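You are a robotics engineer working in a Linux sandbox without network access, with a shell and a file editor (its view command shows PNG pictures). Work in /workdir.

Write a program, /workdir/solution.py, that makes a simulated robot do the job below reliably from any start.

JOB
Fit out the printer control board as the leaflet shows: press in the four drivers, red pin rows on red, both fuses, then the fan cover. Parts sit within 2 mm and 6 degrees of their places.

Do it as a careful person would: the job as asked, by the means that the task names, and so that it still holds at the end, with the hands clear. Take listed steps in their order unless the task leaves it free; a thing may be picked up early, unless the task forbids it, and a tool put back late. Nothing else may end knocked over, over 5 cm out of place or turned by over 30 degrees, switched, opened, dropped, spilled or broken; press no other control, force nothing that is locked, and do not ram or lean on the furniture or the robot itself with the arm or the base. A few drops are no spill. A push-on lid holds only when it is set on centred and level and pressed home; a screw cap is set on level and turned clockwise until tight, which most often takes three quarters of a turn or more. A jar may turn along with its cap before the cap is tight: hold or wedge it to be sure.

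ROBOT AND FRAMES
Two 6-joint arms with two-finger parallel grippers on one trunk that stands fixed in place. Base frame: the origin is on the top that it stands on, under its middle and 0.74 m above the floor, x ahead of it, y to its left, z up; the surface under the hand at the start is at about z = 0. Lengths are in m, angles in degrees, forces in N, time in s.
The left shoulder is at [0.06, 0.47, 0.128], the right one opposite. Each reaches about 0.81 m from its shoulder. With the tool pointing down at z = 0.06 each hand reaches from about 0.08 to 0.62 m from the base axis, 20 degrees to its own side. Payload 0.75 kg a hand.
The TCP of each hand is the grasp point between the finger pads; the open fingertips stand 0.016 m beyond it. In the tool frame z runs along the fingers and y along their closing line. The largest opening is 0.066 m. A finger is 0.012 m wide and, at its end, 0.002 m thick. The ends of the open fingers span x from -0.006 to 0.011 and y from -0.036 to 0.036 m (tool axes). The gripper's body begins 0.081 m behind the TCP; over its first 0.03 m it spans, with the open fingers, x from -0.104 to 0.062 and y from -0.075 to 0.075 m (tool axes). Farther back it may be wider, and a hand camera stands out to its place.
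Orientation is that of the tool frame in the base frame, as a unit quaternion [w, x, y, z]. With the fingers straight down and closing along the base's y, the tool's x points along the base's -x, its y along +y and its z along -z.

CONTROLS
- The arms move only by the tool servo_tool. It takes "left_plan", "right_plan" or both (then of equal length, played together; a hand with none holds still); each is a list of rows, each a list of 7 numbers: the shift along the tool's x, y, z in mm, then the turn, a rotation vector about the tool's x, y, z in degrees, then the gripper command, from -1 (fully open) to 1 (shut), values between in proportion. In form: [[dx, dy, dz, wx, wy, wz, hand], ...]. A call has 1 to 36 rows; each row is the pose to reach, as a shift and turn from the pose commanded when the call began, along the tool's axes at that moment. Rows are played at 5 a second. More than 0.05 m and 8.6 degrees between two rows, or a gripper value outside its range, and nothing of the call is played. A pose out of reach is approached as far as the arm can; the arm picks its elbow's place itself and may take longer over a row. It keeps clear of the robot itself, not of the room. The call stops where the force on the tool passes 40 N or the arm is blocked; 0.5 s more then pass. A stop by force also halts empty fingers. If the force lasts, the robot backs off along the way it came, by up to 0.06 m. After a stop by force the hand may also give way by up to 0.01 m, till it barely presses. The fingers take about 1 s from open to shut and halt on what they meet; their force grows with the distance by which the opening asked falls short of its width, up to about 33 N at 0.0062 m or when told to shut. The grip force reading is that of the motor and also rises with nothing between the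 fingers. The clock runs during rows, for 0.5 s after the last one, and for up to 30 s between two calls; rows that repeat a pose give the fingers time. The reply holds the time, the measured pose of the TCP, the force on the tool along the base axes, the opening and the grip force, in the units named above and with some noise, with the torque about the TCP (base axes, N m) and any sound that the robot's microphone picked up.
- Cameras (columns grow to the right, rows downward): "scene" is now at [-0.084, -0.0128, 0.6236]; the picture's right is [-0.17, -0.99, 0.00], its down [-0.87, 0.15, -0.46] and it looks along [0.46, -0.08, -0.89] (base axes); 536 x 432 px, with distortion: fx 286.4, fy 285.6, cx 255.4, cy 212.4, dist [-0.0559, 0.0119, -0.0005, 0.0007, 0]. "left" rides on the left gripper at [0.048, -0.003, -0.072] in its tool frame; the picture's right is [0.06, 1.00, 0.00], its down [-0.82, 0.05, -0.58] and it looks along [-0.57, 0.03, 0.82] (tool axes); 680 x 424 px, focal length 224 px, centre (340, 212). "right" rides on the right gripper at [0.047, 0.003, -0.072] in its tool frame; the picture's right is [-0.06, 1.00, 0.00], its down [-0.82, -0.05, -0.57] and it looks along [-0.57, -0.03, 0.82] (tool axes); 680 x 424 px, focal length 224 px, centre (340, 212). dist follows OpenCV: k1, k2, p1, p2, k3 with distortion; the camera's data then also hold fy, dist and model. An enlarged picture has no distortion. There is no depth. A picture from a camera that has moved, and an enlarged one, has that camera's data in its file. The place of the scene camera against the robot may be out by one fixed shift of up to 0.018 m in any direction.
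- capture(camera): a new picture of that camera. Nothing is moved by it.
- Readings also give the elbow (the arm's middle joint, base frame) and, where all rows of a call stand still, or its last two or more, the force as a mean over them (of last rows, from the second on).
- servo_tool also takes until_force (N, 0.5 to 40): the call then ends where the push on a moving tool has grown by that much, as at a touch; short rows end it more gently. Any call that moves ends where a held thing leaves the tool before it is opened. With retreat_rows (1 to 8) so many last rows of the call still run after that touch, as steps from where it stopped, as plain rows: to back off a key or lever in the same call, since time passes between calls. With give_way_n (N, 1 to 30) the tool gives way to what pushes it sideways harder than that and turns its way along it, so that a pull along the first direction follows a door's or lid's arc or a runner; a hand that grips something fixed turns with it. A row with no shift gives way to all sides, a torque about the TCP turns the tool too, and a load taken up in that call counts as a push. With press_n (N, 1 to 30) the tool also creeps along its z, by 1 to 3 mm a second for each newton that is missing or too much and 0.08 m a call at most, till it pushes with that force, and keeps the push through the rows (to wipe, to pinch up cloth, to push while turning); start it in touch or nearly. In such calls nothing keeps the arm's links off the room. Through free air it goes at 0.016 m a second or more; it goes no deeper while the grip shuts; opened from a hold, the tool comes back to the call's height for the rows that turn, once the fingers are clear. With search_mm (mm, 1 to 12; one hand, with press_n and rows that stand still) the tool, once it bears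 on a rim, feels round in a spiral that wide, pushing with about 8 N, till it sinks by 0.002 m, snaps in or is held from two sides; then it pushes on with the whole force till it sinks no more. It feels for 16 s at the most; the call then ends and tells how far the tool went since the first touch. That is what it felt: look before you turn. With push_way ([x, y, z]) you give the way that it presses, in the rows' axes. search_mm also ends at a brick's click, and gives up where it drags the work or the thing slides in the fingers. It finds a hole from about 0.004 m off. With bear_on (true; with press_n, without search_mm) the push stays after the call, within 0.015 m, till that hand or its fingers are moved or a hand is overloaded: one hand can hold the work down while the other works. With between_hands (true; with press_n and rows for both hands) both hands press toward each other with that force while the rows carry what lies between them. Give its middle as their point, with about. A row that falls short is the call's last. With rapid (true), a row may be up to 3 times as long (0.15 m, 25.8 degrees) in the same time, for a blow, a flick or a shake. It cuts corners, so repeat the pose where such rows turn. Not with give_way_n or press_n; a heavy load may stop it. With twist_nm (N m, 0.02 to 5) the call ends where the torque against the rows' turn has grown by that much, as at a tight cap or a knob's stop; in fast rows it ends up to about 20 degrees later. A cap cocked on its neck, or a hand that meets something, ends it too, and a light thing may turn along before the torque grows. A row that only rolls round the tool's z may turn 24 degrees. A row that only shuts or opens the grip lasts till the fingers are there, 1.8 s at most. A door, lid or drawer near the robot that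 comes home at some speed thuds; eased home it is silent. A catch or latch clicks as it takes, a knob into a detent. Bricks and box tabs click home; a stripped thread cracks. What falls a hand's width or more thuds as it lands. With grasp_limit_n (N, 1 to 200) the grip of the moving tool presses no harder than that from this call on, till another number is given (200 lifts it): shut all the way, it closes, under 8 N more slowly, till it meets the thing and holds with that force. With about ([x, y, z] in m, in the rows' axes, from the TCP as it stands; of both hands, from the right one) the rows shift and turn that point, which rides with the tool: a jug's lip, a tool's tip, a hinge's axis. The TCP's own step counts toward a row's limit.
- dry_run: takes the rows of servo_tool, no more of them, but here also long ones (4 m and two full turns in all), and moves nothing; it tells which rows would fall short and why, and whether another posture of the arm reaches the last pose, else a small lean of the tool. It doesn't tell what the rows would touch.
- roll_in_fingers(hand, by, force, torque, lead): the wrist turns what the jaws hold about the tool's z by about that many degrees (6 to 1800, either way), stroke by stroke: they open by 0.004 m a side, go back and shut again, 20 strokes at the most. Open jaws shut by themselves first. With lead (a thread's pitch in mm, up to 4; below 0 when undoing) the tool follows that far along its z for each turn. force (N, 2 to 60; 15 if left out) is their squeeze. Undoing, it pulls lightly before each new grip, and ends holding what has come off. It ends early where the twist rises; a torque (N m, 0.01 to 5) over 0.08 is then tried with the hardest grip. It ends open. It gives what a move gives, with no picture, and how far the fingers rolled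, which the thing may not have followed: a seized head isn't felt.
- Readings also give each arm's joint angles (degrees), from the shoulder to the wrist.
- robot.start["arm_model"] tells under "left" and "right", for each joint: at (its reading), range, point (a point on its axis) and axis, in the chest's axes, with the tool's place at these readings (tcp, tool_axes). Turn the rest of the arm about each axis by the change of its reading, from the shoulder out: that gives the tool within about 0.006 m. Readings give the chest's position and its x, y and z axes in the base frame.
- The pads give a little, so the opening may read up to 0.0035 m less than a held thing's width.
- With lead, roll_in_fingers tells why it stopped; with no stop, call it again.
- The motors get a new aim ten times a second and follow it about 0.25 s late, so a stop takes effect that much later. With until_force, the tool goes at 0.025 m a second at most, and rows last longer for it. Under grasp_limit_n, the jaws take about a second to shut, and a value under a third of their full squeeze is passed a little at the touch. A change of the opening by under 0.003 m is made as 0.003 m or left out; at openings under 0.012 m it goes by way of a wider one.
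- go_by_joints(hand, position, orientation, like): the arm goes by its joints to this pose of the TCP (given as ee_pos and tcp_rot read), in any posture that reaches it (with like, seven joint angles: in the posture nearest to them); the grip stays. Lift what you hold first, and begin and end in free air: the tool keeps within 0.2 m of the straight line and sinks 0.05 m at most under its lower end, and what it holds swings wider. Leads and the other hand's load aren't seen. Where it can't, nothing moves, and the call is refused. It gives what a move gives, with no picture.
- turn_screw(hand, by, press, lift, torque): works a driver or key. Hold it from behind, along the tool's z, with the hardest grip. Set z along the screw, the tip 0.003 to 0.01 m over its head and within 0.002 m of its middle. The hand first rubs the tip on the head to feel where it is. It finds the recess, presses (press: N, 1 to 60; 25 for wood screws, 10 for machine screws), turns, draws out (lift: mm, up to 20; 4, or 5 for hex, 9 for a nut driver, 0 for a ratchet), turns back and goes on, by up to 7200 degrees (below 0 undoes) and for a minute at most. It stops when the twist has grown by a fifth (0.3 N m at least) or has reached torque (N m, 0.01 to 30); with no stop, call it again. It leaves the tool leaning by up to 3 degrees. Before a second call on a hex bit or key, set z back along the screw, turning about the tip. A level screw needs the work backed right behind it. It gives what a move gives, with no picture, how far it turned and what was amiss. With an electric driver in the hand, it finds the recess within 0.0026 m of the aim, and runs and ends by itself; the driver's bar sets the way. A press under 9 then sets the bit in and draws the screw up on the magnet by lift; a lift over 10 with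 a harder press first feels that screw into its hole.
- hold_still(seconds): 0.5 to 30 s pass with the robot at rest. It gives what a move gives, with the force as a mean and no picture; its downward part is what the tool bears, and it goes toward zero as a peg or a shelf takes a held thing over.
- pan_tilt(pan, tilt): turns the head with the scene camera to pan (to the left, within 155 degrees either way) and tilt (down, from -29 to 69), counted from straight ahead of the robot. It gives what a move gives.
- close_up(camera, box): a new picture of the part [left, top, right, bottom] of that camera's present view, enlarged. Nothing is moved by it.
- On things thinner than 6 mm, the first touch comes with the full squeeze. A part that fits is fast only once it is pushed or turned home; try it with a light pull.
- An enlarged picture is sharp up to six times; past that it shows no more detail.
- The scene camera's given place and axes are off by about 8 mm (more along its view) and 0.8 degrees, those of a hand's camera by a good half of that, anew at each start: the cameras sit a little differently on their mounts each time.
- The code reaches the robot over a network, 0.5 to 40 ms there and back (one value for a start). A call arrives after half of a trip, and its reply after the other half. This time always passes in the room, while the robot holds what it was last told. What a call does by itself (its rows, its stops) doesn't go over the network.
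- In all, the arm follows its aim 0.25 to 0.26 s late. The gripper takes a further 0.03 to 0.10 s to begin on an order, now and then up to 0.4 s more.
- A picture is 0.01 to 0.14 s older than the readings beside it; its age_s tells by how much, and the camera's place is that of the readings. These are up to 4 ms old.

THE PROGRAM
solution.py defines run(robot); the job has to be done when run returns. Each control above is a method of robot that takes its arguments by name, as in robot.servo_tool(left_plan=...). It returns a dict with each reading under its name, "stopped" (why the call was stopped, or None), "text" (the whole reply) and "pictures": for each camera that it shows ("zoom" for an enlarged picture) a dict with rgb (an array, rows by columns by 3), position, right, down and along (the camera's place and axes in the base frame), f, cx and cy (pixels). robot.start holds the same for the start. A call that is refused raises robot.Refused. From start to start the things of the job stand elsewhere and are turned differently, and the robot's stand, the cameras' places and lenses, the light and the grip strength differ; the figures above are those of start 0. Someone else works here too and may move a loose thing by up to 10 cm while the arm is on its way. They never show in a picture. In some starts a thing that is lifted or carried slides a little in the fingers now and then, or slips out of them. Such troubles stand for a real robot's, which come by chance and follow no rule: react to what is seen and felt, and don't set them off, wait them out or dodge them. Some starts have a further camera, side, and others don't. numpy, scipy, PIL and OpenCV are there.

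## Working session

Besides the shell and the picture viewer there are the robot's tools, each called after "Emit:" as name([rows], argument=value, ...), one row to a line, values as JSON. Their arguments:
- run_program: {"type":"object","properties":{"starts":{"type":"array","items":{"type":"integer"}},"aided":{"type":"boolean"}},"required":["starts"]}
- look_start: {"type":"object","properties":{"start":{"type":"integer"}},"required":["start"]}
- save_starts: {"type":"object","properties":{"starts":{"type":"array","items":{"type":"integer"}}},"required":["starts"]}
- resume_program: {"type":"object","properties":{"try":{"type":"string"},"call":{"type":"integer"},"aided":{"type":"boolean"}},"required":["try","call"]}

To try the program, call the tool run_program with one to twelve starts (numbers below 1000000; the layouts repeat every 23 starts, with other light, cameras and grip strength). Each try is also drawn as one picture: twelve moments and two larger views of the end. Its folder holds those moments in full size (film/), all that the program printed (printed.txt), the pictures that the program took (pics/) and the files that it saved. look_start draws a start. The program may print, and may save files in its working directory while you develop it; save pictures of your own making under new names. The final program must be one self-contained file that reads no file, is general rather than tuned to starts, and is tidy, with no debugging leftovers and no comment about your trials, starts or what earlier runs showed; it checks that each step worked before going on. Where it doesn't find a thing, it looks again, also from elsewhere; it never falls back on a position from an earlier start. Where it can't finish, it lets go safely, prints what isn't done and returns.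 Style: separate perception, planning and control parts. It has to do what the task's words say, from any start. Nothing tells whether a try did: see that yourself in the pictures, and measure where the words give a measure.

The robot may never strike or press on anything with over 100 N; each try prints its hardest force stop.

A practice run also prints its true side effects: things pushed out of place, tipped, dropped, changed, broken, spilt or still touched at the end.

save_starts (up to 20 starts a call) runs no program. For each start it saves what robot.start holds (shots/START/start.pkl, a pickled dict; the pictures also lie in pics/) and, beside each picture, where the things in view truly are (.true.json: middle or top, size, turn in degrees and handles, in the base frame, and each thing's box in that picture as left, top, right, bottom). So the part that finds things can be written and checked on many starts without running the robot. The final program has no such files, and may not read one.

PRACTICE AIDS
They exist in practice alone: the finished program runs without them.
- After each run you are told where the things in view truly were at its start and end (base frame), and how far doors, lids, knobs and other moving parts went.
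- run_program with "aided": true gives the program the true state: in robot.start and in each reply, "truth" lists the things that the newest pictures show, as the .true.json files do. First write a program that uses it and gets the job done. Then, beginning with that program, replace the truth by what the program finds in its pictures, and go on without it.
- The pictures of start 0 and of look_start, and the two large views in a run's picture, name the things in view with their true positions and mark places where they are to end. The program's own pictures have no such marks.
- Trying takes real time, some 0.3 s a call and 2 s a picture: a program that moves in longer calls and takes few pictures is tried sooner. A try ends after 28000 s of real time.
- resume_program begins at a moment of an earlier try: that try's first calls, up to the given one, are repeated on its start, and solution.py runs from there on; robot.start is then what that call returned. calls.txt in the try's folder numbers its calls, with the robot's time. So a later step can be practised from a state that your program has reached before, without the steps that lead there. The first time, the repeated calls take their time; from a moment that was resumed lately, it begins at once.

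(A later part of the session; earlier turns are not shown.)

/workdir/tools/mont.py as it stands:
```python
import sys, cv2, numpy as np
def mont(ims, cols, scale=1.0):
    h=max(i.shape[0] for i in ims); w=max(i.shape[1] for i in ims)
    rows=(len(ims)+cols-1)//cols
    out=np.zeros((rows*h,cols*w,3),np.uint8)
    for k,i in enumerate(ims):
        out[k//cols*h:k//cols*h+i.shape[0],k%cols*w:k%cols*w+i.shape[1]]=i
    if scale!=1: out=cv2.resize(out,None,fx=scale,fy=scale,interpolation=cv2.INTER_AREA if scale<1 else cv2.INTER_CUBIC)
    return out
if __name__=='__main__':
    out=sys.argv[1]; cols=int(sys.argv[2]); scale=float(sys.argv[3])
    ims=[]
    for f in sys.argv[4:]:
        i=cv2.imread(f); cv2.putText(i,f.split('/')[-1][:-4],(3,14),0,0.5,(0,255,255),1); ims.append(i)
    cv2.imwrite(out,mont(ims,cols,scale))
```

```bash
cd /workdir; head -62 runs/005_start0/printed.txt | cut -c1-260; ls runs/005_start0/pics; P=runs/005_start0/pics; python3 tools/mont.py v/a.png 2 1.0 $P/0[1-9]*.png
```

```text
[0.3184, -0.0561, 0.0931] [-0.008, -0.001, 1.0, -0.01]
{'stopped': None, 'text': 'right hand would fall short: row 2 (row 2: the arm is stretched; short by 0.799 m and 0.0 degrees; no clear posture reaches the last pose from here)', 'right hand would fall short': 'row 2 (row 2: the arm is stretched; short by 0.799
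time 0.20152783393859863 dict_keys([])
t: 4.4
left_ee_pos: [0.3014, 0.3488, 0.2425]
left_tcp_rot: [-0.013, 0.001, 1.0, 0.005]
left_wrist_force: [4.7, -3.6, 2.8]
left_mean force: [5.61, -3.55, 3.26]
left_torque: [0.11, 0.18, 0.0]
left_opening: 0.066
left_finger_force: 0.0
left_joint angles: [26.6, -15.7, 0.0, 103.9, 0.1, 93.4, 26.5]
left_elbow: [0.0389, 0.4811, 0.4329]
right_ee_pos: [0.3188, -0.0549, 0.0929]
right_tcp_rot: [-0.007, 0.0, 1.0, -0.009]
right_wrist_force: [-6.2, -8.9, -0.4]
right_mean force: [-5.62, -9.14, -1.21]
right_torque: [-0.14, 0.06, 0.01]
right_opening: 0.066
right_finger_force: 0.0
right_joint angles: [58.0, 29.9, 0.0, 72.8, 0.2, 78.7, 57.9]
right_elbow: [0.167, -0.2989, 0.3581]
right joints allow a turn about the tool's z of: [110.0, -230.0]
chest position: [-0.0002, 0.0001, 0.1281]
chest axes: [[1.0, 0.0, 0.0], [0.0, 1.0, 0.0], [0.0, 0.0, 1.0]]
head pan, tilt: [-9.6, 62.4]
[1. 0. 0.] [ 0.1  0.3 -0.1] [0. 0. 0.] [-3.6, -6.5, -1.0] [58.0, 29.9, 0.0, 72.7, 0.2, 78.7, 57.9] 5.1
[2. 0. 0.] [ 1.1   1.09 -0.3 ] [0. 0. 0.] [-3.4, -5.8, 0.1] [58.2, 29.9, 0.0, 72.7, 0.2, 78.7, 58.1] 5.8
[3. 0. 0.] [ 1.6   2.   -0.01] [-0.11 -0.11  0.  ] [-1.5, -3.0, 0.6] [58.3, 29.9, 0.0, 72.7, 0.2, 78.6, 58.2] 6.5
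[4. 0. 0.] [ 1.9   2.4  -0.22] [-0.23 -0.11 -0.  ] [0.5, 1.8, 0.6] [58.3, 29.9, 0.0, 72.7, 0.2, 78.4, 58.2] 7.2
[5. 0. 0.] [ 3.    3.3  -0.02] [-0.23 -0.11 -0.  ] [1.6, 1.9, 2.8] [58.5, 29.9, 0.0, 72.7, 0.2, 78.4, 58.4] 7.9
[6. 0. 0.] [3.9  4.11 0.28] [-0.23 -0.23 -0.11] [3.4, 3.8, 1.9] [58.6, 29.9, 0.0, 72.7, 0.2, 78.3, 58.5] 8.6
[5. 0. 0.] [3.99 4.11 0.48] [-0.23 -0.23 -0.11] [0.4, 0.6, 1.7] [58.7, 29.9, 0.0, 72.8, 0.2, 78.3, 58.5] 9.3
[4. 0. 0.] [3.99 4.11 0.48] [-0.23 -0.23 -0.11] [-0.6, -0.7, 1.3] [58.7, 29.9, 0.0, 72.8, 0.2, 78.3, 58.5] 10.1
[3. 0. 0.] [3.99 4.11 0.58] [-0.23 -0.23 -0.11] [-2.8, -4.9, -1.4] [58.6, 30.0, 0.0, 72.8, 0.2, 78.3, 58.5] 10.8
[2. 0. 0.] [3.39 3.81 0.48] [-0.23 -0.23 -0.11] [-4.7, -7.4, -1.1] [58.6, 30.0, 0.0, 72.7, 0.2, 78.3, 58.4] 11.5
[1. 0. 0.] [2.79 3.51 0.38] [-0.23 -0.23 -0.11] [-3.7, -5.9, -0.9] [58.5, 30.0, 0.0, 72.7, 0.2, 78.3, 58.3] 12.2
[0. 0. 0.] [ 1.9   3.4  -0.13] [-0.34 -0.23 -0.11] [-6.7, -9.1, -1.6] [58.4, 30.0, 0.0, 72.6, 0.2, 78.4, 58.3] 12.9
[-1.  0.  0.] [0.49 3.41 0.45] [-0.23 -0.23  0.  ] [-6.9, -9.4, -1.9] [58.3, 30.2, 0.0, 72.4, 0.2, 78.4, 58.1] 13.6
[-2.  0.  0.] [-0.4   2.8   0.24] [-0.34 -0.23 -0.  ] [-5.5, -7.1, -1.4] [58.1, 30.2, 0.0, 72.3, 0.2, 78.4, 58.0] 14.4
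[-3.  0.  0.] [-1.31  3.22  0.82] [-0.34 -0.23 -0.  ] [-6.3, -10.9, -2.1] [58.1, 30.3, 0.0, 72.2, 0.2, 78.4, 57.9] 15.1
[-2.  0.  0.] [-1.41  3.22  0.82] [-0.34 -0.23 -0.  ] [-3.3, -5.1, -0.5] [58.1, 30.3, 0.0, 72.2, 0.2, 78.5, 57.9] 15.8
[-1.  0.  0.] [-1.41  3.32  0.82] [-0.34 -0.23 -0.  ] [-1.8, -3.1, 0.5] [58.1, 30.4, 0.0, 72.1, 0.2, 78.5, 57.9] 16.6
[0. 0. 0.] [-1.41  3.22  0.92] [-0.34 -0.23 -0.  ] [2.6, 4.4, 2.4] [58.1, 30.4, 0.0, 72.2, 0.2, 78.5, 57.9] 17.3
[0. 1. 0.] [-1.31  3.22  1.02] [-0.23 -0.23  0.  ] [-1.9, -4.8, -0.1] [58.1, 30.4, 0.0, 72.2, 0.2, 78.5, 58.0] 18.0
[0. 2. 0.] [-1.31  3.32  0.92] [-0.34 -0.23 -0.  ] [-3.8, -5.6, -1.2] [58.1, 30.4, 0.0, 72.1, 0.2, 78.5, 58.0] 18.7
[0. 3. 0.] [-0.51  3.71  0.73] [-0.34 -0.23 -0.  ] [-4.3, -6.9, -1.6] [58.2, 30.4, 0.0, 72.1, 0.2, 78.5, 58.1] 19.4
[0. 4. 0.] [-0.7   4.81  0.3 ] [-0.23 -0.23  0.  ] [-4.9, -10.5, -3.0] [58.2, 30.6, 0.0, 71.7, 0.2, 78.7, 58.1] 20.1
[0. 5. 0.] [-0.91  5.71  0.68] [-0.23 -0.23  0.  ] [-5.8, -9.7, -1.4] [58.2, 30.8, 0.0, 71.4, 0.2, 78.8, 58.1] 20.8
[0. 6. 0.] [-1.3   6.81  0.26] [-0.23 -0.23  0.  ] [-6.3, -9.8, -1.9] [58.3, 31.0, 0.0, 71.0, 0.2, 79.0, 58.2] 21.5
[0. 5. 0.] [-1.3   6.91  0.26] [-0.34 -0.23 -0.  ] [-2.9, -5.2, -0.1] [58.3, 31.0, 0.0, 71.0, 0.2, 79.0, 58.2] 22.2
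[0. 4. 0.] [-1.3   6.91  0.26] [-0.34 -0.23 -0.  ] [0.9, 0.3, 0.9] [58.3, 31.0, 0.0, 71.0, 0.2, 79.0, 58.2] 23.0
[0. 3. 0.] [-1.31  6.91  0.36] [-0.23 -0.23  0.  ] [-0.4, 0.1, 2.3] [58.3, 31.0, 0.0, 71.0, 0.2, 79.0, 58.2] 23.7
[0. 2. 0.] [-0.53  5.84  2.39] [0. 0. 0.] [2.3, 5.8, 2.4] [58.3, 31.0, 0.0, 71.4, 0.2, 78.8, 58.2] 24.4
[0. 1. 0.] [-0.06  4.77  4.11] [ 0.11  0.11 -0.  ] [3.9, 6.6, 3.1] [58.3, 31.0, 0.0, 71.7, 0.2, 78.7, 58.2] 25.1
[0. 0. 0.] [0.32 4.2  5.63] [ 0.23  0.23 -0.  ] [3.7, 8.3, 1.6] [58.3, 31.0, 0.0, 72.1, 0.2, 78.5, 58.2] 25.8
[ 0. -1.  0.] [0.22 4.01 5.83] [ 0.23  0.23 -0.  ] [2.3, 5.4, 0.9] [58.3, 31.0, 0.0, 72.1, 0.2, 78.5, 58.1] 26.5
[ 0. -2.  0.] [0.5  2.73 7.36] [0.34 0.23 0.  ] [4.8, 8.3, 1.2] [58.2, 31.0, 0.0, 72.4, 0.2, 78.4, 58.1] 27.2
[ 0. -3.  0.] [0.48 1.56 8.88] [0.57 0.34 0.  ] [5.8, 8.2, 1.0] [58.1, 31.0, 0.0, 72.7, 0.2, 78.3, 58.0] 27.9
[ 0. -2.  0.] [0.48 1.46 8.88] [0.57 0.34 0.  ] [2.0, 3.8, -0.6] [58.1, 31.0, 0.0, 72.7, 0.2, 78.3, 58.0] 28.6
[ 0. -1.  0.] [0.38 1.46 8.78] [0.57 0.34 0.  ] [-2.0, 0.2, -1.7] [58.1, 30.9, 0.0, 72.7, 0.2, 78.3, 58.0] 29.4
[0. 0. 0.] [0.28 1.55 8.58] [0.46 0.34 0.  ] [-4.8, -5.9, -3.8] [58.1, 30.9, 0.0, 72.7, 0.2, 78.3, 58.0] 30.1
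000_left.json
000_left.png
000_right.json
000_right.png
000_scene.json
000_scene.png
070_right.json
070_right.png
071_zoom.json
071_zoom.png
073_right.json
073_right.png
074_zoom.json
074_zoom.png
```

View /workdir/v/a.png

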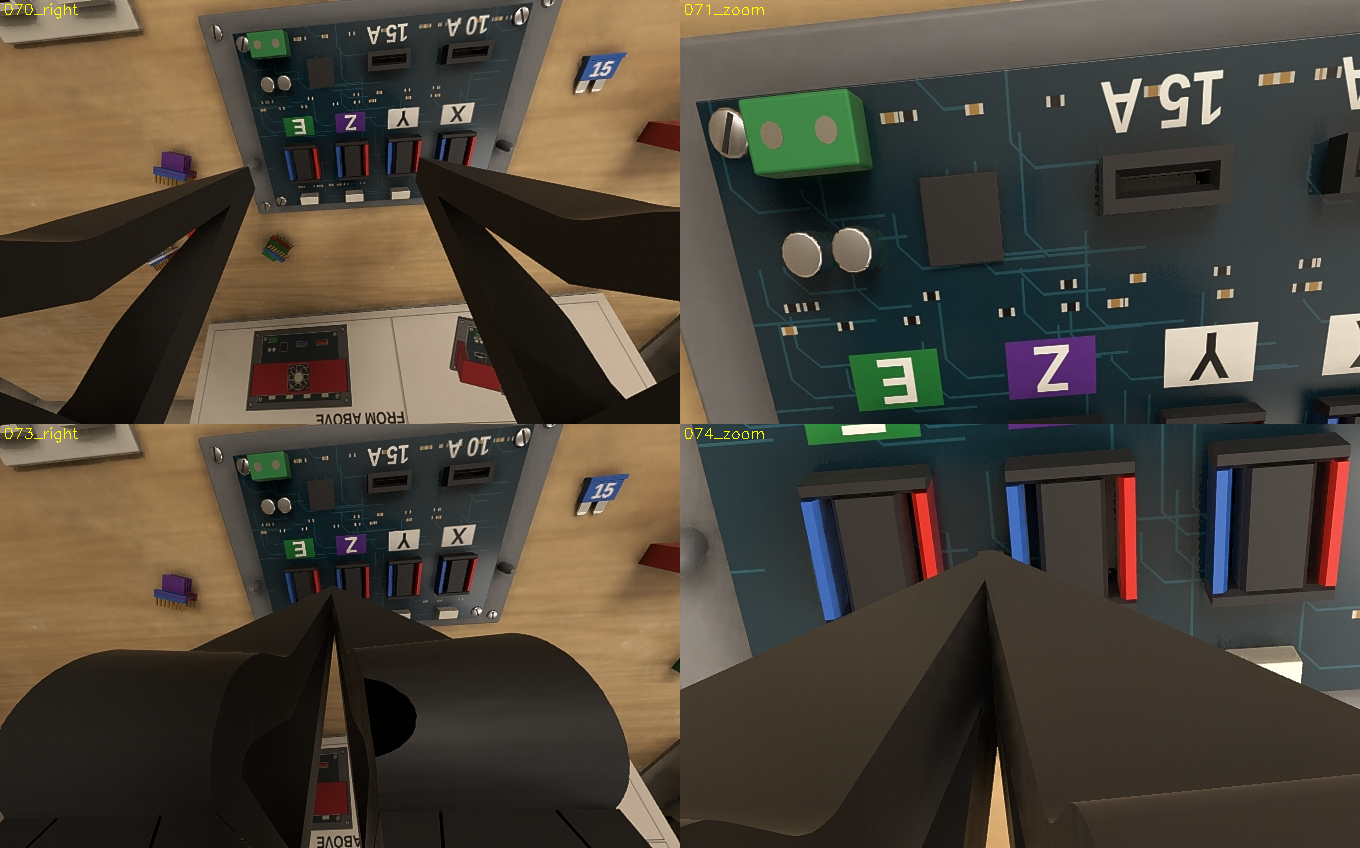

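```bash
mkdir -p /workdir/src /workdir/exp; cd /workdir; cat > src/a_geometry.py <<'EOF'
import itertools
import math
from dataclasses import dataclass, field

import cv2
import numpy as np
from scipy import ndimage
from scipy.spatial.transform import Rotation

MM = 1e-3
X, Y, Z = np.eye(3)


# ======================================================================================
# Geometry: poses are 4x4 matrices, lengths are in metres, angles in radians
# ======================================================================================

def unit(v):
    v = np.asarray(v, float)
    return v / (np.linalg.norm(v, axis=-1, keepdims=True) + 1e-12)


def rot(vector):
    """The rotation matrix of a rotation vector."""
    return cv2.Rodrigues(np.asarray(vector, float).reshape(3, 1))[0]


def turn(axis, degrees):
    return rot(unit(axis) * math.radians(degrees))


def rotvec(matrix):
    return Rotation.from_matrix(matrix[:3, :3]).as_rotvec()


def pose(rotation=None, position=(0, 0, 0)):
    out = np.eye(4)
    if rotation is not None:
        out[:3, :3] = rotation
    out[:3, 3] = position
    return out


def shifted(frame, shift):
    return pose(frame[:3, :3], frame[:3, 3] + shift)


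def inverse(frame):
    return pose(frame[:3, :3].T, -frame[:3, :3].T @ frame[:3, 3])


def apply(frame, points):
    return np.asarray(points) @ frame[:3, :3].T + frame[:3, 3]


def blend(a, b, share):
    """The pose that lies a share of the straight way from a to b."""
    return pose(a[:3, :3] @ rot(share * rotvec(inverse(a) @ b)), a[:3, 3] + share * (b[:3, 3] - a[:3, 3]))


def gap(a, b):
    """Distance (m) and angle (degrees) between two poses."""
    return float(np.linalg.norm(a[:3, 3] - b[:3, 3])), math.degrees(np.linalg.norm(rotvec(inverse(a) @ b)))


def angle_between(a, b):
    return math.degrees(math.acos(np.clip(unit(a) @ unit(b), -1, 1)))


def align(a, b):
    """The least rotation that takes direction a to direction b."""
    return turn(np.cross(a, b), angle_between(a, b))


def axes_from(y, z):
    """Right-handed axes with this z, and y as near to the given one as may be."""
    z = unit(z)
    x = unit(np.cross(y, z))
    return np.column_stack([x, np.cross(z, x), z])


def wrap(angle):
    return (angle + math.pi) % (2 * math.pi) - math.pi


class Kinematics:
    """One arm: waist, shoulder, elbow, forearm roll, wrist pitch and wrist roll."""

    USED = [0, 1, 3, 4, 5, 6]

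    def __init__(self, model, chest):
        points = np.array(model["point"])[self.USED] + chest
        axes = np.array(model["axis"])[self.USED]
        tcp = np.array(model["tcp"]) + chest
        self.shoulder = points[1]
        self.upper, self.fore, self.tool = (np.linalg.norm(a - b) for a, b in (
            (points[2], points[1]), (points[4], points[2]), (tcp, points[4])))
        self.signs = np.sign([axes[0, 2], 1, 1, axes[3] @ (points[4] - points[2]), 1, axes[5] @ (tcp - points[4])])
        at = self.from_reading(model["at"])
        outward = np.array([math.cos(at[0]), math.sin(at[0]), 0])
        self.crank = math.atan2((points[2] - points[1]) @ outward, points[2, 2] - points[1, 2]) - at[1]
        self.limits = np.sort(np.radians(np.array(model["range"])[self.USED]) * self.signs[:, None], axis=1)

    def from_reading(self, degrees):
        return np.radians(np.array(degrees)[self.USED]) * self.signs

    def to_reading(self, q):
        return np.insert(np.degrees(q * self.signs), 2, 0.0).tolist()

    def chain(self, q):
        """The tool's pose, with a point on each joint's axis and the axes."""
        waist = rot(Z * q[0])
        elbow = self.shoulder + self.upper * (waist @ rot(Y * (q[1] + self.crank)))[:, 2]
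        fore = waist @ rot(Y * (q[1] + q[2]))
        wrist = elbow + self.fore * fore[:, 2]
        rolled = fore @ rot(Z * q[3])
        tool = rolled @ rot(Y * q[4]) @ rot(Z * q[5])
        points = np.array([self.shoulder, self.shoulder, elbow, wrist, wrist, wrist])
        axes = np.array([Z, waist[:, 1], waist[:, 1], fore[:, 2], rolled[:, 1], tool[:, 2]])
        return pose(tool, wrist + self.tool * tool[:, 2]), points, axes

    def forward(self, q):
        return self.chain(q)[0]

    def jacobian(self, q):
        tool, points, axes = self.chain(q)
        return np.vstack([np.cross(axes, tool[:3, 3] - points).T, axes.T])

    def solve(self, tool, margin=0.0):
        """Joint angles for a tool pose (elbow up, wrist bent down), or None where there are none."""
        reach = tool[:3, 3] - self.tool * tool[:3, 2] - self.shoulder
        span = np.linalg.norm(reach)
        bend = (span ** 2 - self.upper ** 2 - self.fore ** 2) / (2 * self.upper * self.fore)
        if abs(bend) >= 1:
            return None
        bend = math.acos(bend)
        lean = math.atan2(math.hypot(reach[0], reach[1]), reach[2]) - math.atan2(
            self.fore * math.sin(bend), self.upper + self.fore * math.cos(bend))
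        heading = math.atan2(reach[1], reach[0])
        rest = (rot(Z * heading) @ rot(Y * (lean + bend))).T @ tool[:3, :3]
        q = np.array([heading, lean - self.crank, bend + self.crank, math.atan2(rest[1, 2], rest[0, 2]),
                      math.acos(np.clip(rest[2, 2], -1, 1)), math.atan2(rest[2, 1], -rest[2, 0])])
        inside = np.all(q > self.limits[:, 0] + margin) and np.all(q < self.limits[:, 1] - margin)
        return q if inside else None

EOF
cat > exp/common.py <<'EOF'
import pickle, time
np.set_printoptions(precision=2,suppress=True,linewidth=200)
def R_of(q): return Rotation.from_quat([q[1],q[2],q[3],q[0]]).as_matrix()
def q_of(R):
    q=Rotation.from_matrix(R[:3,:3]).as_quat(); return [float(q[3]),float(q[0]),float(q[1]),float(q[2])]
class Raw:
    def __init__(s,robot,side):
        s.robot=robot; s.side=side; s.k=Kinematics(robot.start['arm_model'][side],np.array(robot.start['chest position'])); s.grip=-1; s.r=robot.start
    def meas(s): return pose(R_of(s.r[s.side+'_tcp_rot']),s.r[s.side+'_ee_pos'])
    def q(s): return s.k.from_reading(s.r[s.side+'_joint angles'])
    def jump(s,T):
        s.r=s.robot.go_by_joints(hand=s.side,position=T[:3,3].tolist(),orientation=q_of(T),like=s.k.to_reading(s.k.solve(T))); s.cmd=T
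    def rows(s,Ts,**kw):
        rows=[]
        for T in Ts:
            D=inverse(s.cmd)@T
            rows.append((D[:3,3]*1000).tolist()+np.degrees(rotvec(D)).tolist()+[s.grip])
        s.r=s.robot.servo_tool(**{s.side+'_plan':rows},**kw); s.cmd=Ts[-1]
        if s.r['stopped']: print('STOP',s.r['stopped'])
    def line(s,T,step=0.03):
        d,a=gap(s.cmd,T); n=max(1,int(math.ceil(max(d/step,a/7))))
        s.rows([blend(s.cmd,T,(i+1)/n) for i in range(n)])
def down(p,yaw=0,tilt=0):
    "tool with fingers down; yaw 0: tool x along -X; tilt>0 puts the camera side down"
    return pose(turn(Z,yaw)@np.diag([-1.,1,-1])@turn(Y,-tilt),p)
EOF
cat > exp/joints.py <<'EOF'
def run(robot):
    L,R=Raw(robot,'left'),Raw(robot,'right')
    for a in (L,R): print(a.k.upper,a.k.fore,a.k.tool,np.degrees(a.k.crank),gap(a.k.forward(a.q()),a.meas()),np.degrees(a.k.solve(a.meas())-a.q()))
    L.jump(down([0.3,0.35,0.25]))
    log=[]
    for T in (down([0.32,-0.05,0.10]),down([0.2,-0.2,0.10],60,45)):
        R.jump(T); q0=R.k.solve(T)
        for amp in [0.2]*8+[-0.2]*16+[0.2]*16+[-0.2]*8:
            q0=q0+np.radians(amp)
            R.rows([R.k.forward(q0)])
            e=np.degrees(R.k.solve(R.meas())-q0)
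            log.append((q0,R.q(),R.meas(),R.r['right_wrist_force']))
            print(amp,e,np.degrees(R.q()-q0),R.r['right_wrist_force'])
    pickle.dump(log,open('log.pkl','wb'))
EOF
cat src/a_geometry.py exp/common.py exp/joints.py > solution.py
```

```text
(no output)
```

Emit:
run_program(starts=[1])

```text
start 1: the program ran to its end; ended at 78 s after 99 calls; force stops 0; side effects: none; picture: runs/006_start1/film.png
truly, at the start (base frame, m): white motor driver middle [0.17, -0.349, 0.008], turned -122.0 degrees; white motor driver middle [0.457, -0.218, 0.008], turned -30.0 degrees; purple motor driver middle [0.35, -0.257, 0.008], turned 174.0 degrees; green motor driver middle [0.461, -0.033, 0.008], turned -70.0 degrees; red blade fuse middle [0.334, -0.126, 0.007], turned -28.0 degrees; blue blade fuse middle [0.416, -0.034, 0.002], turned -81.0 degrees; fan cover middle [0.376, 0.127, 0.024], turned -9.0 degrees; fuse holder middle [0.235, -0.198, 0.006], turned -90.0 degrees; yellow air duct middle [0.364, 0.231, 0.011], turned -90.0 degrees; green air duct middle [0.42, 0.241, 0.011], turned -90.0 degrees; control board leaflet middle [0.61, -0.036, 0.133], turned -94.0 degrees; fan shroud middle [0.39, 0.31, 0.023], turned -90.0 degrees; carriage front plate middle [0.27, 0.325, 0.014], turned -90.0 degrees; hot end middle [0.403, 0.375, 0.011], turned -90.0 degrees
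truly, at the end (base frame, m): white motor driver middle [0.17, -0.349, 0.008], turned -122.0 degrees; white motor driver middle [0.457, -0.218, 0.008], turned -30.0 degrees; purple motor driver middle [0.35, -0.257, 0.008], turned 174.0 degrees; green motor driver middle [0.461, -0.033, 0.008], turned -70.0 degrees; red blade fuse middle [0.334, -0.126, 0.007], turned -28.0 degrees; blue blade fuse middle [0.416, -0.034, 0.002], turned -81.0 degrees; fan cover middle [0.376, 0.127, 0.024], turned -9.0 degrees; fuse holder middle [0.235, -0.198, 0.006], turned -90.0 degrees; carriage front plate middle [0.27, 0.325, 0.014], turned -90.0 degrees; fan shroud middle [0.39, 0.31, 0.023], turned -90.0 degrees; hot end middle [0.403, 0.375, 0.011], turned -90.0 degrees; yellow air duct middle [0.364, 0.231, 0.011], turned -90.0 degrees; wheel spacer middle [0.217, 0.449, 0.005], turned 90.0 degrees; hot end clamp middle [0.425, 0.44, 0.013], turned -90.0 degrees; green air duct middle [0.42, 0.241, 0.011], turned -90.0 degrees; carriage back plate middle [0.31, 0.515, 0.027], turned -90.0 degrees
21] [ 0.1   1.07  0.83  0.34  0.22 -0.39] [2.3, 0.4, -5.2]
-0.2 [ 0.06  1.04  0.96 -0.37  0.14  0.53] [-0.1   1.07  0.93  1.44  0.12 -1.49] [1.3, -1.0, -3.7]
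0.2 [-0.2   0.88  0.66 -0.01 -0.07 -0.31] [-0.2   0.77  0.73 -0.16 -0.08 -0.29] [2.6, -0.8, -3.3]
0.2 [-0.27  0.64  0.54  0.62 -0.23 -0.84] [-0.2   0.57  0.53  0.74 -0.08 -0.99] [2.7, 2.6, -1.9]
0.2 [-0.12  0.48  0.34 -1.07 -0.06  0.88] [-0.2   0.37  0.33  0.74  0.02 -0.99] [1.6, 2.0, 0.0]
0.2 [-0.25  0.3   0.22 -3.08 -0.41  2.78] [-0.3   0.17  0.13 -1.16 -0.18  0.81] [-0.1, 1.1, 2.9]
0.2 [-0.17  0.1   0.25 -1.42 -0.26  1.32] [-0.2  -0.03  0.23 -0.36 -0.08  0.21] [1.7, 1.7, 1.8]
0.2 [-0.26 -0.13  0.22 -0.12 -0.33  0.14] [-0.2  -0.23  0.13 -0.16 -0.08  0.21] [0.1, 1.4, 2.9]
0.2 [-0.13 -0.18  0.04 -0.47 -0.17  0.57] [-0.2  -0.33  0.03 -0.16  0.02  0.11] [-0.7, 0.5, 1.5]
0.2 [-0.44 -0.15  0.12  0.78 -0.46 -1.04] [-0.3  -0.23  0.03 -0.36 -0.18  0.21] [0.0, 0.7, 1.5]
0.2 [-0.14 -0.12  0.2  -1.7  -0.51  1.78] [-0.1  -0.23  0.13 -1.46 -0.28  1.41] [-0.5, 0.6, 2.1]
0.2 [ 0.08 -0.11  0.18 -3.1  -0.38  3.27] [-0.1  -0.13  0.13 -1.76 -0.38  1.71] [-0.2, 0.9, 2.4]
0.2 [-0.06 -0.1   0.09 -0.17 -0.02  0.16] [ 0.   -0.13  0.03 -0.06  0.22  0.01] [-0.8, 0.3, 1.7]
0.2 [-0.16 -0.03 -0.17  1.45  0.21 -1.59] [-0.1  -0.13 -0.17  1.54  0.32 -1.69] [-1.6, -0.1, 1.7]
0.2 [-0.21 -0.15 -0.12  1.5   0.2  -1.6 ] [-0.2  -0.13 -0.17  1.74  0.32 -1.89] [-0.3, -0.7, 2.8]
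0.2 [-0.25 -0.07 -0.1   1.55  0.13 -1.76] [-0.2  -0.13 -0.07  1.14  0.12 -1.39] [-0.3, -0.3, 1.7]
0.2 [-0.21  0.03 -0.23  1.84 -0.03 -2.05] [-0.2  -0.13 -0.17  1.34  0.12 -1.59] [-0.3, 0.6, 2.3]
0.2 [-0.24 -0.07 -0.07  0.5  -0.23 -0.5 ] [-0.4  -0.13 -0.07  1.74 -0.08 -1.99] [-1.0, 1.2, 2.3]
-0.2 [ 0.27  0.15  0.14 -2.17  0.13  2.65] [ 0.2   0.07  0.13 -1.86  0.32  2.21] [0.5, -0.3, 0.8]
-0.2 [ 0.23  0.35  0.34 -0.4   0.31  0.34] [ 0.3   0.27  0.33 -0.56  0.52  0.41] [-2.6, -1.3, 1.0]
-0.2 [ 0.31  0.59  0.54 -1.76 -0.04  1.96] [ 0.3   0.47  0.53 -1.56  0.12  1.81] [-0.7, -0.3, -0.4]
-0.2 [-0.14  0.76  0.71  1.92 -0.12 -1.97] [-0.2   0.67  0.73  2.54 -0.08 -2.79] [-0.6, -1.5, -1.3]
-0.2 [ 0.32  0.97  0.72 -2.04  0.25  2.5 ] [ 0.1   0.87  0.73 -0.46  0.22  0.71] [0.5, -1.0, -4.7]
-0.2 [ 0.15  1.2   0.83 -0.07  0.1   0.19] [ 0.    1.07  0.83  1.64  0.22 -1.69] [1.8, 0.4, -4.1]
-0.2 [ 0.06  1.24  0.84  1.23  0.1  -1.03] [ 0.    1.17  0.93  1.44  0.12 -1.29] [1.8, 0.5, -4.1]
-0.2 [ 0.12  1.1   0.85  0.19 -0.01 -0.12] [ 0.2   0.97  0.83 -0.26  0.12  0.41] [0.7, 0.0, -3.0]
```

```bash
cd /workdir; head -52 runs/006_start1/printed.txt | cut -c1-200; python3 -c "import matplotlib; print(matplotlib.__version__)"
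```

```text
0.30588084281301436 0.30001289972266193 0.19971865210840972 11.220755319463612 (0.00018850662633212843, 0.13249021070836467) [ 0.   -0.54  1.02  0.01 -0.61  0.02]
0.30592159126155183 0.3000129997183455 0.19971106629328286 11.22834080747065 (0.0005011396710723335, 0.050396394409027934) [-0.01 -0.03  0.12  0.05 -0.07 -0.02]
0.2 [-0.15  0.64  0.22 -0.14  0.19 -0.17] [-0.16  0.58  0.31 -0.1   0.11 -0.26] [-5.5, -9.6, -0.6]
0.2 [-0.15  0.34  0.23 -0.18 -0.15 -0.31] [-0.16  0.38  0.11 -0.2  -0.09 -0.36] [-1.8, -3.7, 1.2]
0.2 [-0.21  0.4  -0.02 -0.1  -0.13 -0.43] [-0.26  0.38 -0.09 -0.    0.01 -0.56] [-0.7, -0.2, 1.7]
0.2 [-0.21  0.43  0.02 -0.03 -0.12 -0.26] [-0.26  0.38  0.11  0.1  -0.19 -0.26] [-0.6, -1.7, 2.1]
0.2 [-0.18  0.3  -0.01 -0.19 -0.15 -0.12] [-0.26  0.28 -0.09 -0.1  -0.09 -0.26] [0.5, 1.5, 2.2]
0.2 [-0.15  0.08  0.22 -0.1  -0.33 -0.28] [-0.26  0.08  0.11 -0.   -0.19 -0.36] [1.1, 0.3, 2.9]
0.2 [-0.21  0.36  0.03 -0.    0.08 -0.4 ] [-0.16  0.28  0.01 -0.    0.11 -0.36] [-2.3, -2.8, 0.6]
0.2 [-0.21  0.36  0.05  0.04 -0.02 -0.45] [-0.26  0.38  0.01  0.1   0.01 -0.46] [-1.1, -3.1, 1.0]
-0.2 [ 0.    0.64  0.11  0.22  0.5  -0.23] [-0.06  0.58  0.21  0.2   0.41 -0.26] [-5.1, -8.0, -1.3]
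-0.2 [0.16 0.82 0.38 0.14 0.22 0.1 ] [ 0.14  0.78  0.41  0.2   0.21 -0.06] [-0.5, -0.6, -0.6]
-0.2 [0.16 1.   0.56 0.18 0.25 0.13] [0.14 0.98 0.51 0.2  0.31 0.04] [-3.4, -5.1, -0.9]
-0.2 [ 0.3   1.2   0.52 -0.01  0.2   0.36] [0.24 1.18 0.51 0.1  0.21 0.24] [-0.7, -1.1, -0.1]
-0.2 [0.09 1.44 0.32 0.24 0.41 0.14] [0.04 1.38 0.41 0.2  0.41 0.04] [-3.1, -5.3, -2.7]
-0.2 [0.19 1.53 0.52 0.1  0.39 0.31] [0.14 1.58 0.41 0.1  0.51 0.24] [-4.4, -5.0, -2.5]
-0.2 [0.2  1.74 0.5  0.2  0.47 0.34] [0.14 1.78 0.51 0.3  0.51 0.34] [-2.5, -2.9, -2.7]
-0.2 [ 0.28  1.99  0.37 -0.05  0.56  0.17] [ 0.24  1.98  0.41 -0.    0.51  0.04] [-2.8, -2.8, -2.8]
-0.2 [0.14 2.12 0.46 0.18 0.44 0.03] [ 0.04  2.08  0.41  0.2   0.51 -0.06] [-1.5, -1.8, -2.2]
-0.2 [0.18 2.37 0.44 0.2  0.42 0.1 ] [0.14 2.28 0.51 0.2  0.41 0.04] [0.7, 1.1, -2.1]
-0.2 [0.21 2.44 0.25 0.21 0.36 0.29] [0.14 2.48 0.11 0.3  0.51 0.24] [-0.1, -1.4, -2.6]
-0.2 [0.18 2.65 0.32 0.27 0.45 0.4 ] [0.14 2.68 0.31 0.3  0.51 0.34] [0.3, 0.5, -3.0]
-0.2 [ 0.2   2.89 -0.05  0.26  0.65  0.13] [0.24 2.88 0.01 0.2  0.61 0.14] [0.0, 0.8, -4.4]
-0.2 [0.25 2.81 0.29 0.06 0.34 0.26] [0.24 2.78 0.21 0.1  0.41 0.14] [1.4, 4.2, -2.1]
-0.2 [0.06 2.58 0.43 0.15 0.12 0.1 ] [ 0.04  2.58  0.41  0.2   0.21 -0.06] [3.7, 5.6, -1.9]
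-0.2 [0.07 2.74 0.37 0.39 0.36 0.09] [0.04 2.78 0.41 0.3  0.41 0.14] [-0.9, -0.2, -4.1]
0.2 [-0.1   2.54  0.1   0.09  0.17 -0.06] [-0.16  2.48  0.11  0.1   0.11 -0.06] [1.9, 2.3, -2.1]
0.2 [-0.18  2.33 -0.11 -0.01  0.05 -0.27] [-0.16  2.28 -0.09 -0.1   0.01 -0.16] [3.2, 4.2, -1.3]
0.2 [-0.13  2.07 -0.17 -0.09  0.   -0.25] [-0.16  2.08 -0.19 -0.1   0.11 -0.26] [4.6, 6.4, 0.6]
0.2 [-0.16  1.88  0.11 -0.09 -0.15 -0.43] [-0.16  1.88  0.11 -0.1  -0.09 -0.36] [6.0, 8.2, 0.8]
0.2 [-0.06  1.73  0.12 -0.12 -0.22 -0.14] [-0.06  1.68  0.21 -0.1  -0.29 -0.16] [3.1, 4.5, -0.3]
0.2 [-0.01  1.46  0.01 -0.18 -0.23  0.11] [-0.06  1.48  0.01 -0.1  -0.19 -0.06] [2.9, 5.7, 1.4]
0.2 [-0.18  1.24  0.22  0.05 -0.41 -0.15] [-0.26  1.28  0.21  0.1  -0.29 -0.26] [3.0, 5.2, 0.9]
0.2 [ 0.08  1.05  0.06 -0.25 -0.04  0.13] [ 0.04  1.08  0.01 -0.1   0.01 -0.06] [2.2, 3.4, 0.7]
0.2 [-0.08  0.81 -0.05 -0.18  0.14 -0.2 ] [-0.06  0.88 -0.19 -0.2   0.21 -0.26] [0.4, 0.5, 0.6]
0.2 [-0.21  0.65 -0.21 -0.18 -0.03 -0.37] [-0.16  0.68 -0.19 -0.2   0.01 -0.46] [1.6, 2.3, 1.4]
0.2 [-0.19  0.54 -0.22 -0.11  0.19 -0.07] [-0.26  0.48 -0.09 -0.1   0.11 -0.16] [-0.3, -0.5, 2.1]
0.2 [ 0.03  0.32 -0.18 -0.31  0.02  0.16] [-0.06  0.28 -0.09 -0.3   0.01  0.14] [1.8, 2.4, 3.0]
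0.2 [-0.1   0.15  0.11 -0.19 -0.12 -0.04] [-0.16  0.18  0.01 -0.1   0.01 -0.06] [1.9, 1.6, 3.4]
0.2 [-0.19  0.22 -0.17  0.   -0.02 -0.1 ] [-0.16  0.18 -0.09 -0.   -0.09 -0.16] [0.1, 0.4, 2.1]
0.2 [-0.05  0.25 -0.14 -0.08  0.3   0.02] [-0.06  0.18 -0.09 -0.    0.31 -0.16] [-0.9, -1.2, 1.0]
0.2 [-0.23  0.23 -0.26  0.12  0.07 -0.26] [-0.26  0.18 -0.29  0.1   0.11 -0.26] [0.1, 1.4, 1.6]
-0.2 [ 0.02  0.45 -0.02  0.26  0.31 -0.1 ] [ 0.04  0.48  0.01  0.2   0.41 -0.06] [-0.8, -1.4, 1.5]
-0.2 [0.12 0.61 0.26 0.09 0.4  0.08] [0.14 0.68 0.21 0.1  0.51 0.14] [-1.3, 0.4, 1.0]
-0.2 [0.07 0.82 0.4  0.14 0.43 0.29] [0.04 0.88 0.41 0.2  0.51 0.14] [-2.3, -1.0, -1.0]
-0.2 [0.17 1.04 0.49 0.01 0.13 0.45] [0.14 1.08 0.41 0.   0.21 0.34] [0.1, -0.4, -0.2]
-0.2 [ 0.09  1.22  0.39  0.25  0.31 -0.21] [ 0.14  1.28  0.31  0.2   0.41 -0.16] [-4.8, -5.7, -2.6]
-0.2 [ 0.06  1.36  0.62  0.04  0.3  -0.15] [ 0.04  1.38  0.51  0.1   0.51 -0.16] [-2.6, -4.2, -2.5]
-0.2 [0.13 1.57 0.48 0.16 0.51 0.16] [ 0.04  1.58  0.41  0.2   0.61 -0.06] [-2.6, -3.9, -2.7]
-0.2 [0.09 1.8  0.2  0.39 0.66 0.01] [ 0.04  1.78  0.11  0.4   0.81 -0.06] [-2.1, -3.9, -2.4]
0.2 [-0.13  1.01 -0.02 -0.55  0.16  0.71] [-0.1   0.87  0.03 -0.66  0.12  0.81] [4.2, 5.3, -0.8]
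0.2 [ 0.13  0.76 -0.   -2.42  0.07  2.58] [ 0.1   0.67 -0.07 -1.96  0.22  2.11] [3.4, 4.8, -1.8]Traceback (most recent call last):
  File "<string>", line 1, in <module>
    import matplotlib; print(matplotlib.__version__)
    ^^^^^^^^^^^^^^^^^
ModuleNotFoundError: No module named 'matplotlib'
```

```bash
cd /workdir; cat > exp/joints2.py <<'EOF'
def run(robot):
    L,R=Raw(robot,'left'),Raw(robot,'right')
    L.jump(down([0.3,0.35,0.25]))
    T=down([0.32,-0.05,0.10]); R.jump(T); q0=R.k.solve(T)
    def show(tag,q0):
        print(tag,np.degrees(R.k.solve(R.meas())-q0),(R.meas()[:3,3]-T[:3,3])*1000,R.r['right_wrist_force'])
    for i in range(10): R.rows([T]); show('zero',q0)
    for i in range(8): R.r=robot.hold_still(seconds=0.7); show('hold',q0)
    for i in range(4): R.rows([T]*6); show('zero6',q0)
    for i in range(8):
        R.rows([R.k.forward(q0-np.radians([2,4,2,2,2,2]))]*2); R.rows([R.k.forward(q0-np.radians([1,2,1,1,1,1])),T,T]); show('from below',q0)
    log=[]
    for a in (R,L):
        s=1 if a is R else -1
        for p,yaw,tilt in (([0.32,0.05,0.10],0,0),([0.32,-0.1,0.10],0,0),([0.2,-0.2,0.10],30,0),([0.3,-0.3,0.10],30,0),([0.2,-0.15,0.10],60,-40),([0.25,-0.1,0.10],60,40),([0.3,-0.1,0.20],0,0)):
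            p=[p[0],p[1]*s,p[2]]
            T=down(p,yaw*s,tilt); q0=a.k.solve(T); a.jump(T)
            out=[]
            for d in (1,-1,1,-1):
                dq=np.radians([1,3.5,1.5,1,1,1])*d
                a.rows([a.k.forward(q0-dq)]*2); a.rows([a.k.forward(q0-dq/2),T,T])
                out.append(np.degrees(a.k.solve(a.meas())-q0))
            print(a.side,np.degrees(q0),'\n   up',out[0],out[2],'\n   dn',out[1],out[3])
            log.append((a.side,q0,out))
        a.jump(down([0.3,-0.35*s,0.25]))
    pickle.dump(log,open('log.pkl','wb'))
EOF
cat src/a_geometry.py exp/common.py exp/joints2.py > solution.py
```

```text
(no output)
```

Emit:
run_program(starts=[2])

```text
start 2: the program crashed; ended at 27 s after 25 calls; force stops 0; side effects: none; picture: runs/007_start2/film.png
truly, at the start (base frame, m): white motor driver middle [0.451, -0.282, 0.008], turned -46.0 degrees; white motor driver middle [0.116, -0.171, 0.008], turned 47.0 degrees; purple motor driver middle [0.112, -0.004, 0.008], turned 103.0 degrees; green motor driver middle [0.245, -0.317, 0.008], turned 65.0 degrees; red blade fuse middle [0.314, -0.186, 0.002], turned 126.0 degrees; blue blade fuse middle [0.462, -0.047, 0.002], turned -180.0 degrees; fan cover middle [0.419, 0.094, 0.024], turned 117.0 degrees; yellow air duct middle [0.364, 0.231, 0.011], turned -90.0 degrees; fuse holder middle [0.235, -0.198, 0.006], turned -90.0 degrees; green air duct middle [0.42, 0.241, 0.011], turned -90.0 degrees; control board leaflet middle [0.614, 0.029, 0.133], turned -91.0 degrees; fan shroud middle [0.39, 0.31, 0.023], turned -90.0 degrees; carriage front plate middle [0.27, 0.325, 0.014], turned -90.0 degrees; hot end middle [0.403, 0.375, 0.011], turned -90.0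 degrees; hot end clamp middle [0.425, 0.44, 0.013], turned -90.0 degrees
truly, at the end (base frame, m): white motor driver middle [0.451, -0.282, 0.008], turned -46.0 degrees; white motor driver middle [0.116, -0.171, 0.008], turned 47.0 degrees; purple motor driver middle [0.112, -0.004, 0.008], turned 103.0 degrees; green motor driver middle [0.245, -0.317, 0.008], turned 65.0 degrees; red blade fuse middle [0.314, -0.186, 0.002], turned 126.0 degrees; blue blade fuse middle [0.462, -0.047, 0.002], turned -180.0 degrees; fan cover middle [0.419, 0.094, 0.024], turned 117.0 degrees; fuse holder middle [0.235, -0.198, 0.006], turned -90.0 degrees; carriage front plate middle [0.27, 0.325, 0.014], turned -90.0 degrees; fan shroud middle [0.39, 0.31, 0.023], turned -90.0 degrees; hot end middle [0.403, 0.375, 0.011], turned -90.0 degrees; yellow air duct middle [0.364, 0.231, 0.011], turned -90.0 degrees; wheel spacer middle [0.217, 0.449, 0.005], turned 90.0 degrees; hot end clamp middle [0.425, 0.44, 0.013], turned -90.0 degrees; green air duct middle [0.42, 0.241, 0.011], turned -90.0 degrees; carriage back plate middle [0.31, 0.515, 0.027], turned -90.0 degrees
 -6.5] [-4.0, -6.5, -0.3]
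zero [-0.1   0.27  0.8  -0.26 -0.01 -0.05] [-0.5 -4.1 -6.4] [-4.5, -7.6, 0.6]
zero [-0.1   0.3   0.75 -0.26  0.01 -0.05] [-0.4 -4.  -6.4] [-4.3, -6.9, -0.6]
zero [-0.09  0.29  0.77 -0.26  0.   -0.04] [-0.5 -4.  -6.4] [-3.8, -6.5, 0.4]
zero [-0.09  0.3   0.72 -0.26  0.03 -0.03] [-0.5 -3.9 -6.3] [-2.6, -6.2, -0.2]
zero [-0.1   0.27  0.78 -0.2  -0.09 -0.06] [-0.5 -3.7 -6.3] [-3.2, -5.7, 0.2]
zero [-0.1   0.3   0.73 -0.2  -0.07 -0.18] [-0.4 -3.6 -6.3] [-3.0, -5.2, 0.8]
zero [-0.1   0.32  0.7  -0.2  -0.06 -0.17] [-0.4 -3.5 -6.3] [-2.8, -5.2, 0.9]
zero [-0.07  0.34  0.66 -0.2  -0.04 -0.15] [-0.5 -3.3 -6.3] [-3.2, -4.0, 0.1]
hold [-0.06  0.38  0.6  -0.2  -0.02 -0.14] [-0.5 -3.1 -6.3] [-2.1, -4.6, 0.5]
hold [-0.05  0.42  0.56 -0.2  -0.01 -0.12] [-0.5 -2.9 -6.4] [-2.3, -5.4, 0.1]
hold [-0.    0.39  0.6  -0.29 -0.09 -0.06] [-0.5 -2.8 -6.4] [-2.4, -3.7, 0.3]
hold [-0.03  0.32  0.72 -0.23 -0.23 -0.1 ] [-0.5 -2.8 -6.4] [-1.4, -3.6, 0.8]
hold [-0.02  0.34  0.7  -0.23 -0.24 -0.09] [-0.5 -2.7 -6.5] [-2.0, -3.4, -0.2]
hold [-0.02  0.36  0.67 -0.23 -0.23 -0.08] [-0.5 -2.6 -6.5] [-1.2, -4.2, 1.4]
hold [-0.01  0.38  0.65 -0.23 -0.23 -0.08] [-0.5 -2.5 -6.6] [-1.5, -3.9, 0.2]
hold [-0.    0.4   0.63 -0.23 -0.23 -0.07] [-0.5 -2.4 -6.7] [-1.1, -2.9, 0.7]
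zero6 [ 0.    0.43  0.62 -0.23 -0.24 -0.06] [-0.5 -2.3 -6.8] [-1.5, -2.8, 1.6]
zero6 [ 0.    0.43  0.63 -0.23 -0.25 -0.06] [-0.5 -2.3 -6.9] [-1.7, -2.5, 0.3]
zero6 [ 0.02  0.45  0.66 -0.23 -0.32 -0.05] [-0.6 -2.2 -7.3] [-0.7, -3.1, 0.1]
zero6 [ 0.02  0.48  0.66 -0.23 -0.34 -0.04] [-0.6 -2.1 -7.5] [-1.3, -2.5, 0.5]
Traceback (most recent call last):
  File "solution.py", line 181, in run
    R.rows([R.k.forward(q0-np.radians([2,4,2,2,2,2]))]*2); R.rows([R.k.forward(q0-np.radians([1,2,1,1,1,1])),T,T]); show('from below',q0)
    ~~~~~~^^^^^^^^^^^^^^^^^^^^^^^^^^^^^^^^^^^^^^^^^^^^^^^
  File "solution.py", line 163, in rows
    s.r=s.robot.servo_tool(**{s.side+'_plan':rows},**kw); s.cmd=Ts[-1]
        ~~~~~~~~~~~~~~~~~~^^^^^^^^^^^^^^^^^^^^^^^^^^^^^^
Refused: row 1 steps farther than a row can; nothing moved
```

```bash
cd /workdir; python3 - <<'EOF'
s=open('exp/joints2.py').read()
s=s.replace("""    for i in range(10): R.rows([T]); show('zero',q0)
    for i in range(8): R.r=robot.hold_still(seconds=0.7); show('hold',q0)
    for i in range(4): R.rows([T]*6); show('zero6',q0)
""","")
s=s.replace("R.rows([R.k.forward(q0-np.radians([2,4,2,2,2,2]))]*2); R.rows([R.k.forward(q0-np.radians([1,2,1,1,1,1])),T,T])","R.line(R.k.forward(q0-np.radians([1,4,1,1,1,1]))); R.rows([R.k.forward(q0-np.radians([.5,2,.5,.5,.5,.5])),T,T])")
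s=s.replace("a.rows([a.k.forward(q0-dq)]*2)","a.line(a.k.forward(q0-dq))")
open('exp/joints2.py','w').write(s)
EOF
cat src/a_geometry.py exp/common.py exp/joints2.py > solution.py
```

```text
(no output)
```

Emit:
run_program(starts=[2])

```text
start 2: the program crashed; ended at 20 s after 18 calls; force stops 0; side effects: none; picture: runs/008_start2/film.png
truly, at the start (base frame, m): white motor driver middle [0.451, -0.282, 0.008], turned -46.0 degrees; white motor driver middle [0.116, -0.171, 0.008], turned 47.0 degrees; purple motor driver middle [0.112, -0.004, 0.008], turned 103.0 degrees; green motor driver middle [0.245, -0.317, 0.008], turned 65.0 degrees; red blade fuse middle [0.314, -0.186, 0.002], turned 126.0 degrees; blue blade fuse middle [0.462, -0.047, 0.002], turned -180.0 degrees; fan cover middle [0.419, 0.094, 0.024], turned 117.0 degrees; yellow air duct middle [0.364, 0.231, 0.011], turned -90.0 degrees; fuse holder middle [0.235, -0.198, 0.006], turned -90.0 degrees; green air duct middle [0.42, 0.241, 0.011], turned -90.0 degrees; control board leaflet middle [0.614, 0.029, 0.133], turned -91.0 degrees; fan shroud middle [0.39, 0.31, 0.023], turned -90.0 degrees; carriage front plate middle [0.27, 0.325, 0.014], turned -90.0 degrees; hot end middle [0.403, 0.375, 0.011], turned -90.0 degrees; hot end clamp middle [0.425, 0.44, 0.013], turned -90.0 degrees
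truly, at the end (base frame, m): white motor driver middle [0.451, -0.282, 0.008], turned -46.0 degrees; white motor driver middle [0.116, -0.171, 0.008], turned 47.0 degrees; purple motor driver middle [0.112, -0.004, 0.008], turned 103.0 degrees; green motor driver middle [0.245, -0.317, 0.008], turned 65.0 degrees; red blade fuse middle [0.314, -0.186, 0.002], turned 126.0 degrees; blue blade fuse middle [0.462, -0.047, 0.002], turned -180.0 degrees; fan cover middle [0.419, 0.094, 0.024], turned 117.0 degrees; fuse holder middle [0.235, -0.198, 0.006], turned -90.0 degrees; carriage front plate middle [0.27, 0.325, 0.014], turned -90.0 degrees; fan shroud middle [0.39, 0.31, 0.023], turned -90.0 degrees; hot end middle [0.403, 0.375, 0.011], turned -90.0 degrees; yellow air duct middle [0.364, 0.231, 0.011], turned -90.0 degrees; wheel spacer middle [0.217, 0.449, 0.005], turned 90.0 degrees; hot end clamp middle [0.425, 0.44, 0.013], turned -90.0 degrees; green air duct middle [0.42, 0.241, 0.011], turned -90.0 degrees; carriage back plate middle [0.31, 0.515, 0.027], turned -90.0 degrees
from below [-0.06  0.31  0.09 -0.28 -0.16 -0.12] [ 1.3 -0.8 -3.1] [0.8, 1.1, 2.1]
from below [-0.06  0.5  -0.24 -0.12 -0.06 -0.15] [ 1.4  0.4 -3.1] [0.6, 0.8, 2.0]
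from below [-0.16  0.43 -0.14  0.04 -0.13 -0.28] [ 1.5  0.1 -3. ] [1.0, 1.2, 1.9]
from below [-0.22  0.51 -0.2  -0.09  0.04 -0.43] [ 2.1 -0.7 -3.4] [-0.2, -0.7, 1.1]
from below [-0.14  0.44 -0.   -0.29 -0.21 -0.31] [ 2.1 -0.7 -3.8] [-0.8, -1.8, 1.9]
from below [-0.26  0.66 -0.33 -0.05  0.18 -0.25] [ 2.3 -0.8 -4. ] [-0.3, -1.0, 1.8]
from below [-0.18  0.45 -0.11 -0.12 -0.14 -0.16] [ 2.1 -0.4 -3.3] [0.0, -2.4, 0.9]
from below [-0.16  0.6  -0.36 -0.02  0.02 -0.27] [ 1.9  0.3 -3.3] [-0.5, -0.4, 2.3]
Traceback (most recent call last):
  File "solution.py", line 184, in run
    T=down(p,yaw*s,tilt); q0=a.k.solve(T); a.jump(T)
                                           ~~~~~~^^^
  File "solution.py", line 157, in jump
    s.r=s.robot.go_by_joints(hand=s.side,position=T[:3,3].tolist(),orientation=q_of(T),like=s.k.to_reading(s.k.solve(T))); s.cmd=T
                                                                                            ~~~~~~~~~~~~~~^^^^^^^^^^^^^^
  File "solution.py", line 108, in to_reading
    return np.insert(np.degrees(q * self.signs), 2, 0.0).tolist()
                                ~~^~~~~~~~~~~~
TypeError: unsupported operand type(s) for *: 'NoneType' and 'float'
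```

```bash
cd /workdir; cat $(ls -d runs/* | tail -1)/printed.txt | cut -c1-200
```

```text
from below [-0.06  0.31  0.09 -0.28 -0.16 -0.12] [ 1.3 -0.8 -3.1] [0.8, 1.1, 2.1]
from below [-0.06  0.5  -0.24 -0.12 -0.06 -0.15] [ 1.4  0.4 -3.1] [0.6, 0.8, 2.0]
from below [-0.16  0.43 -0.14  0.04 -0.13 -0.28] [ 1.5  0.1 -3. ] [1.0, 1.2, 1.9]
from below [-0.22  0.51 -0.2  -0.09  0.04 -0.43] [ 2.1 -0.7 -3.4] [-0.2, -0.7, 1.1]
from below [-0.14  0.44 -0.   -0.29 -0.21 -0.31] [ 2.1 -0.7 -3.8] [-0.8, -1.8, 1.9]
from below [-0.26  0.66 -0.33 -0.05  0.18 -0.25] [ 2.3 -0.8 -4. ] [-0.3, -1.0, 1.8]
from below [-0.18  0.45 -0.11 -0.12 -0.14 -0.16] [ 2.1 -0.4 -3.3] [0.0, -2.4, 0.9]
from below [-0.16  0.6  -0.36 -0.02  0.02 -0.27] [ 1.9  0.3 -3.3] [-0.5, -0.4, 2.3]
Traceback (most recent call last):
  File "solution.py", line 184, in run
    T=down(p,yaw*s,tilt); q0=a.k.solve(T); a.jump(T)
                                           ~~~~~~^^^
  File "solution.py", line 157, in jump
    s.r=s.robot.go_by_joints(hand=s.side,position=T[:3,3].tolist(),orientation=q_of(T),like=s.k.to_reading(s.k.solve(T))); s.cmd=T
                                                                                            ~~~~~~~~~~~~~~^^^^^^^^^^^^^^
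  File "solution.py", line 108, in to_reading
    return np.insert(np.degrees(q * self.signs), 2, 0.0).tolist()
                                ~~^~~~~~~~~~~~
TypeError: unsupported operand type(s) for *: 'NoneType' and 'float'
```

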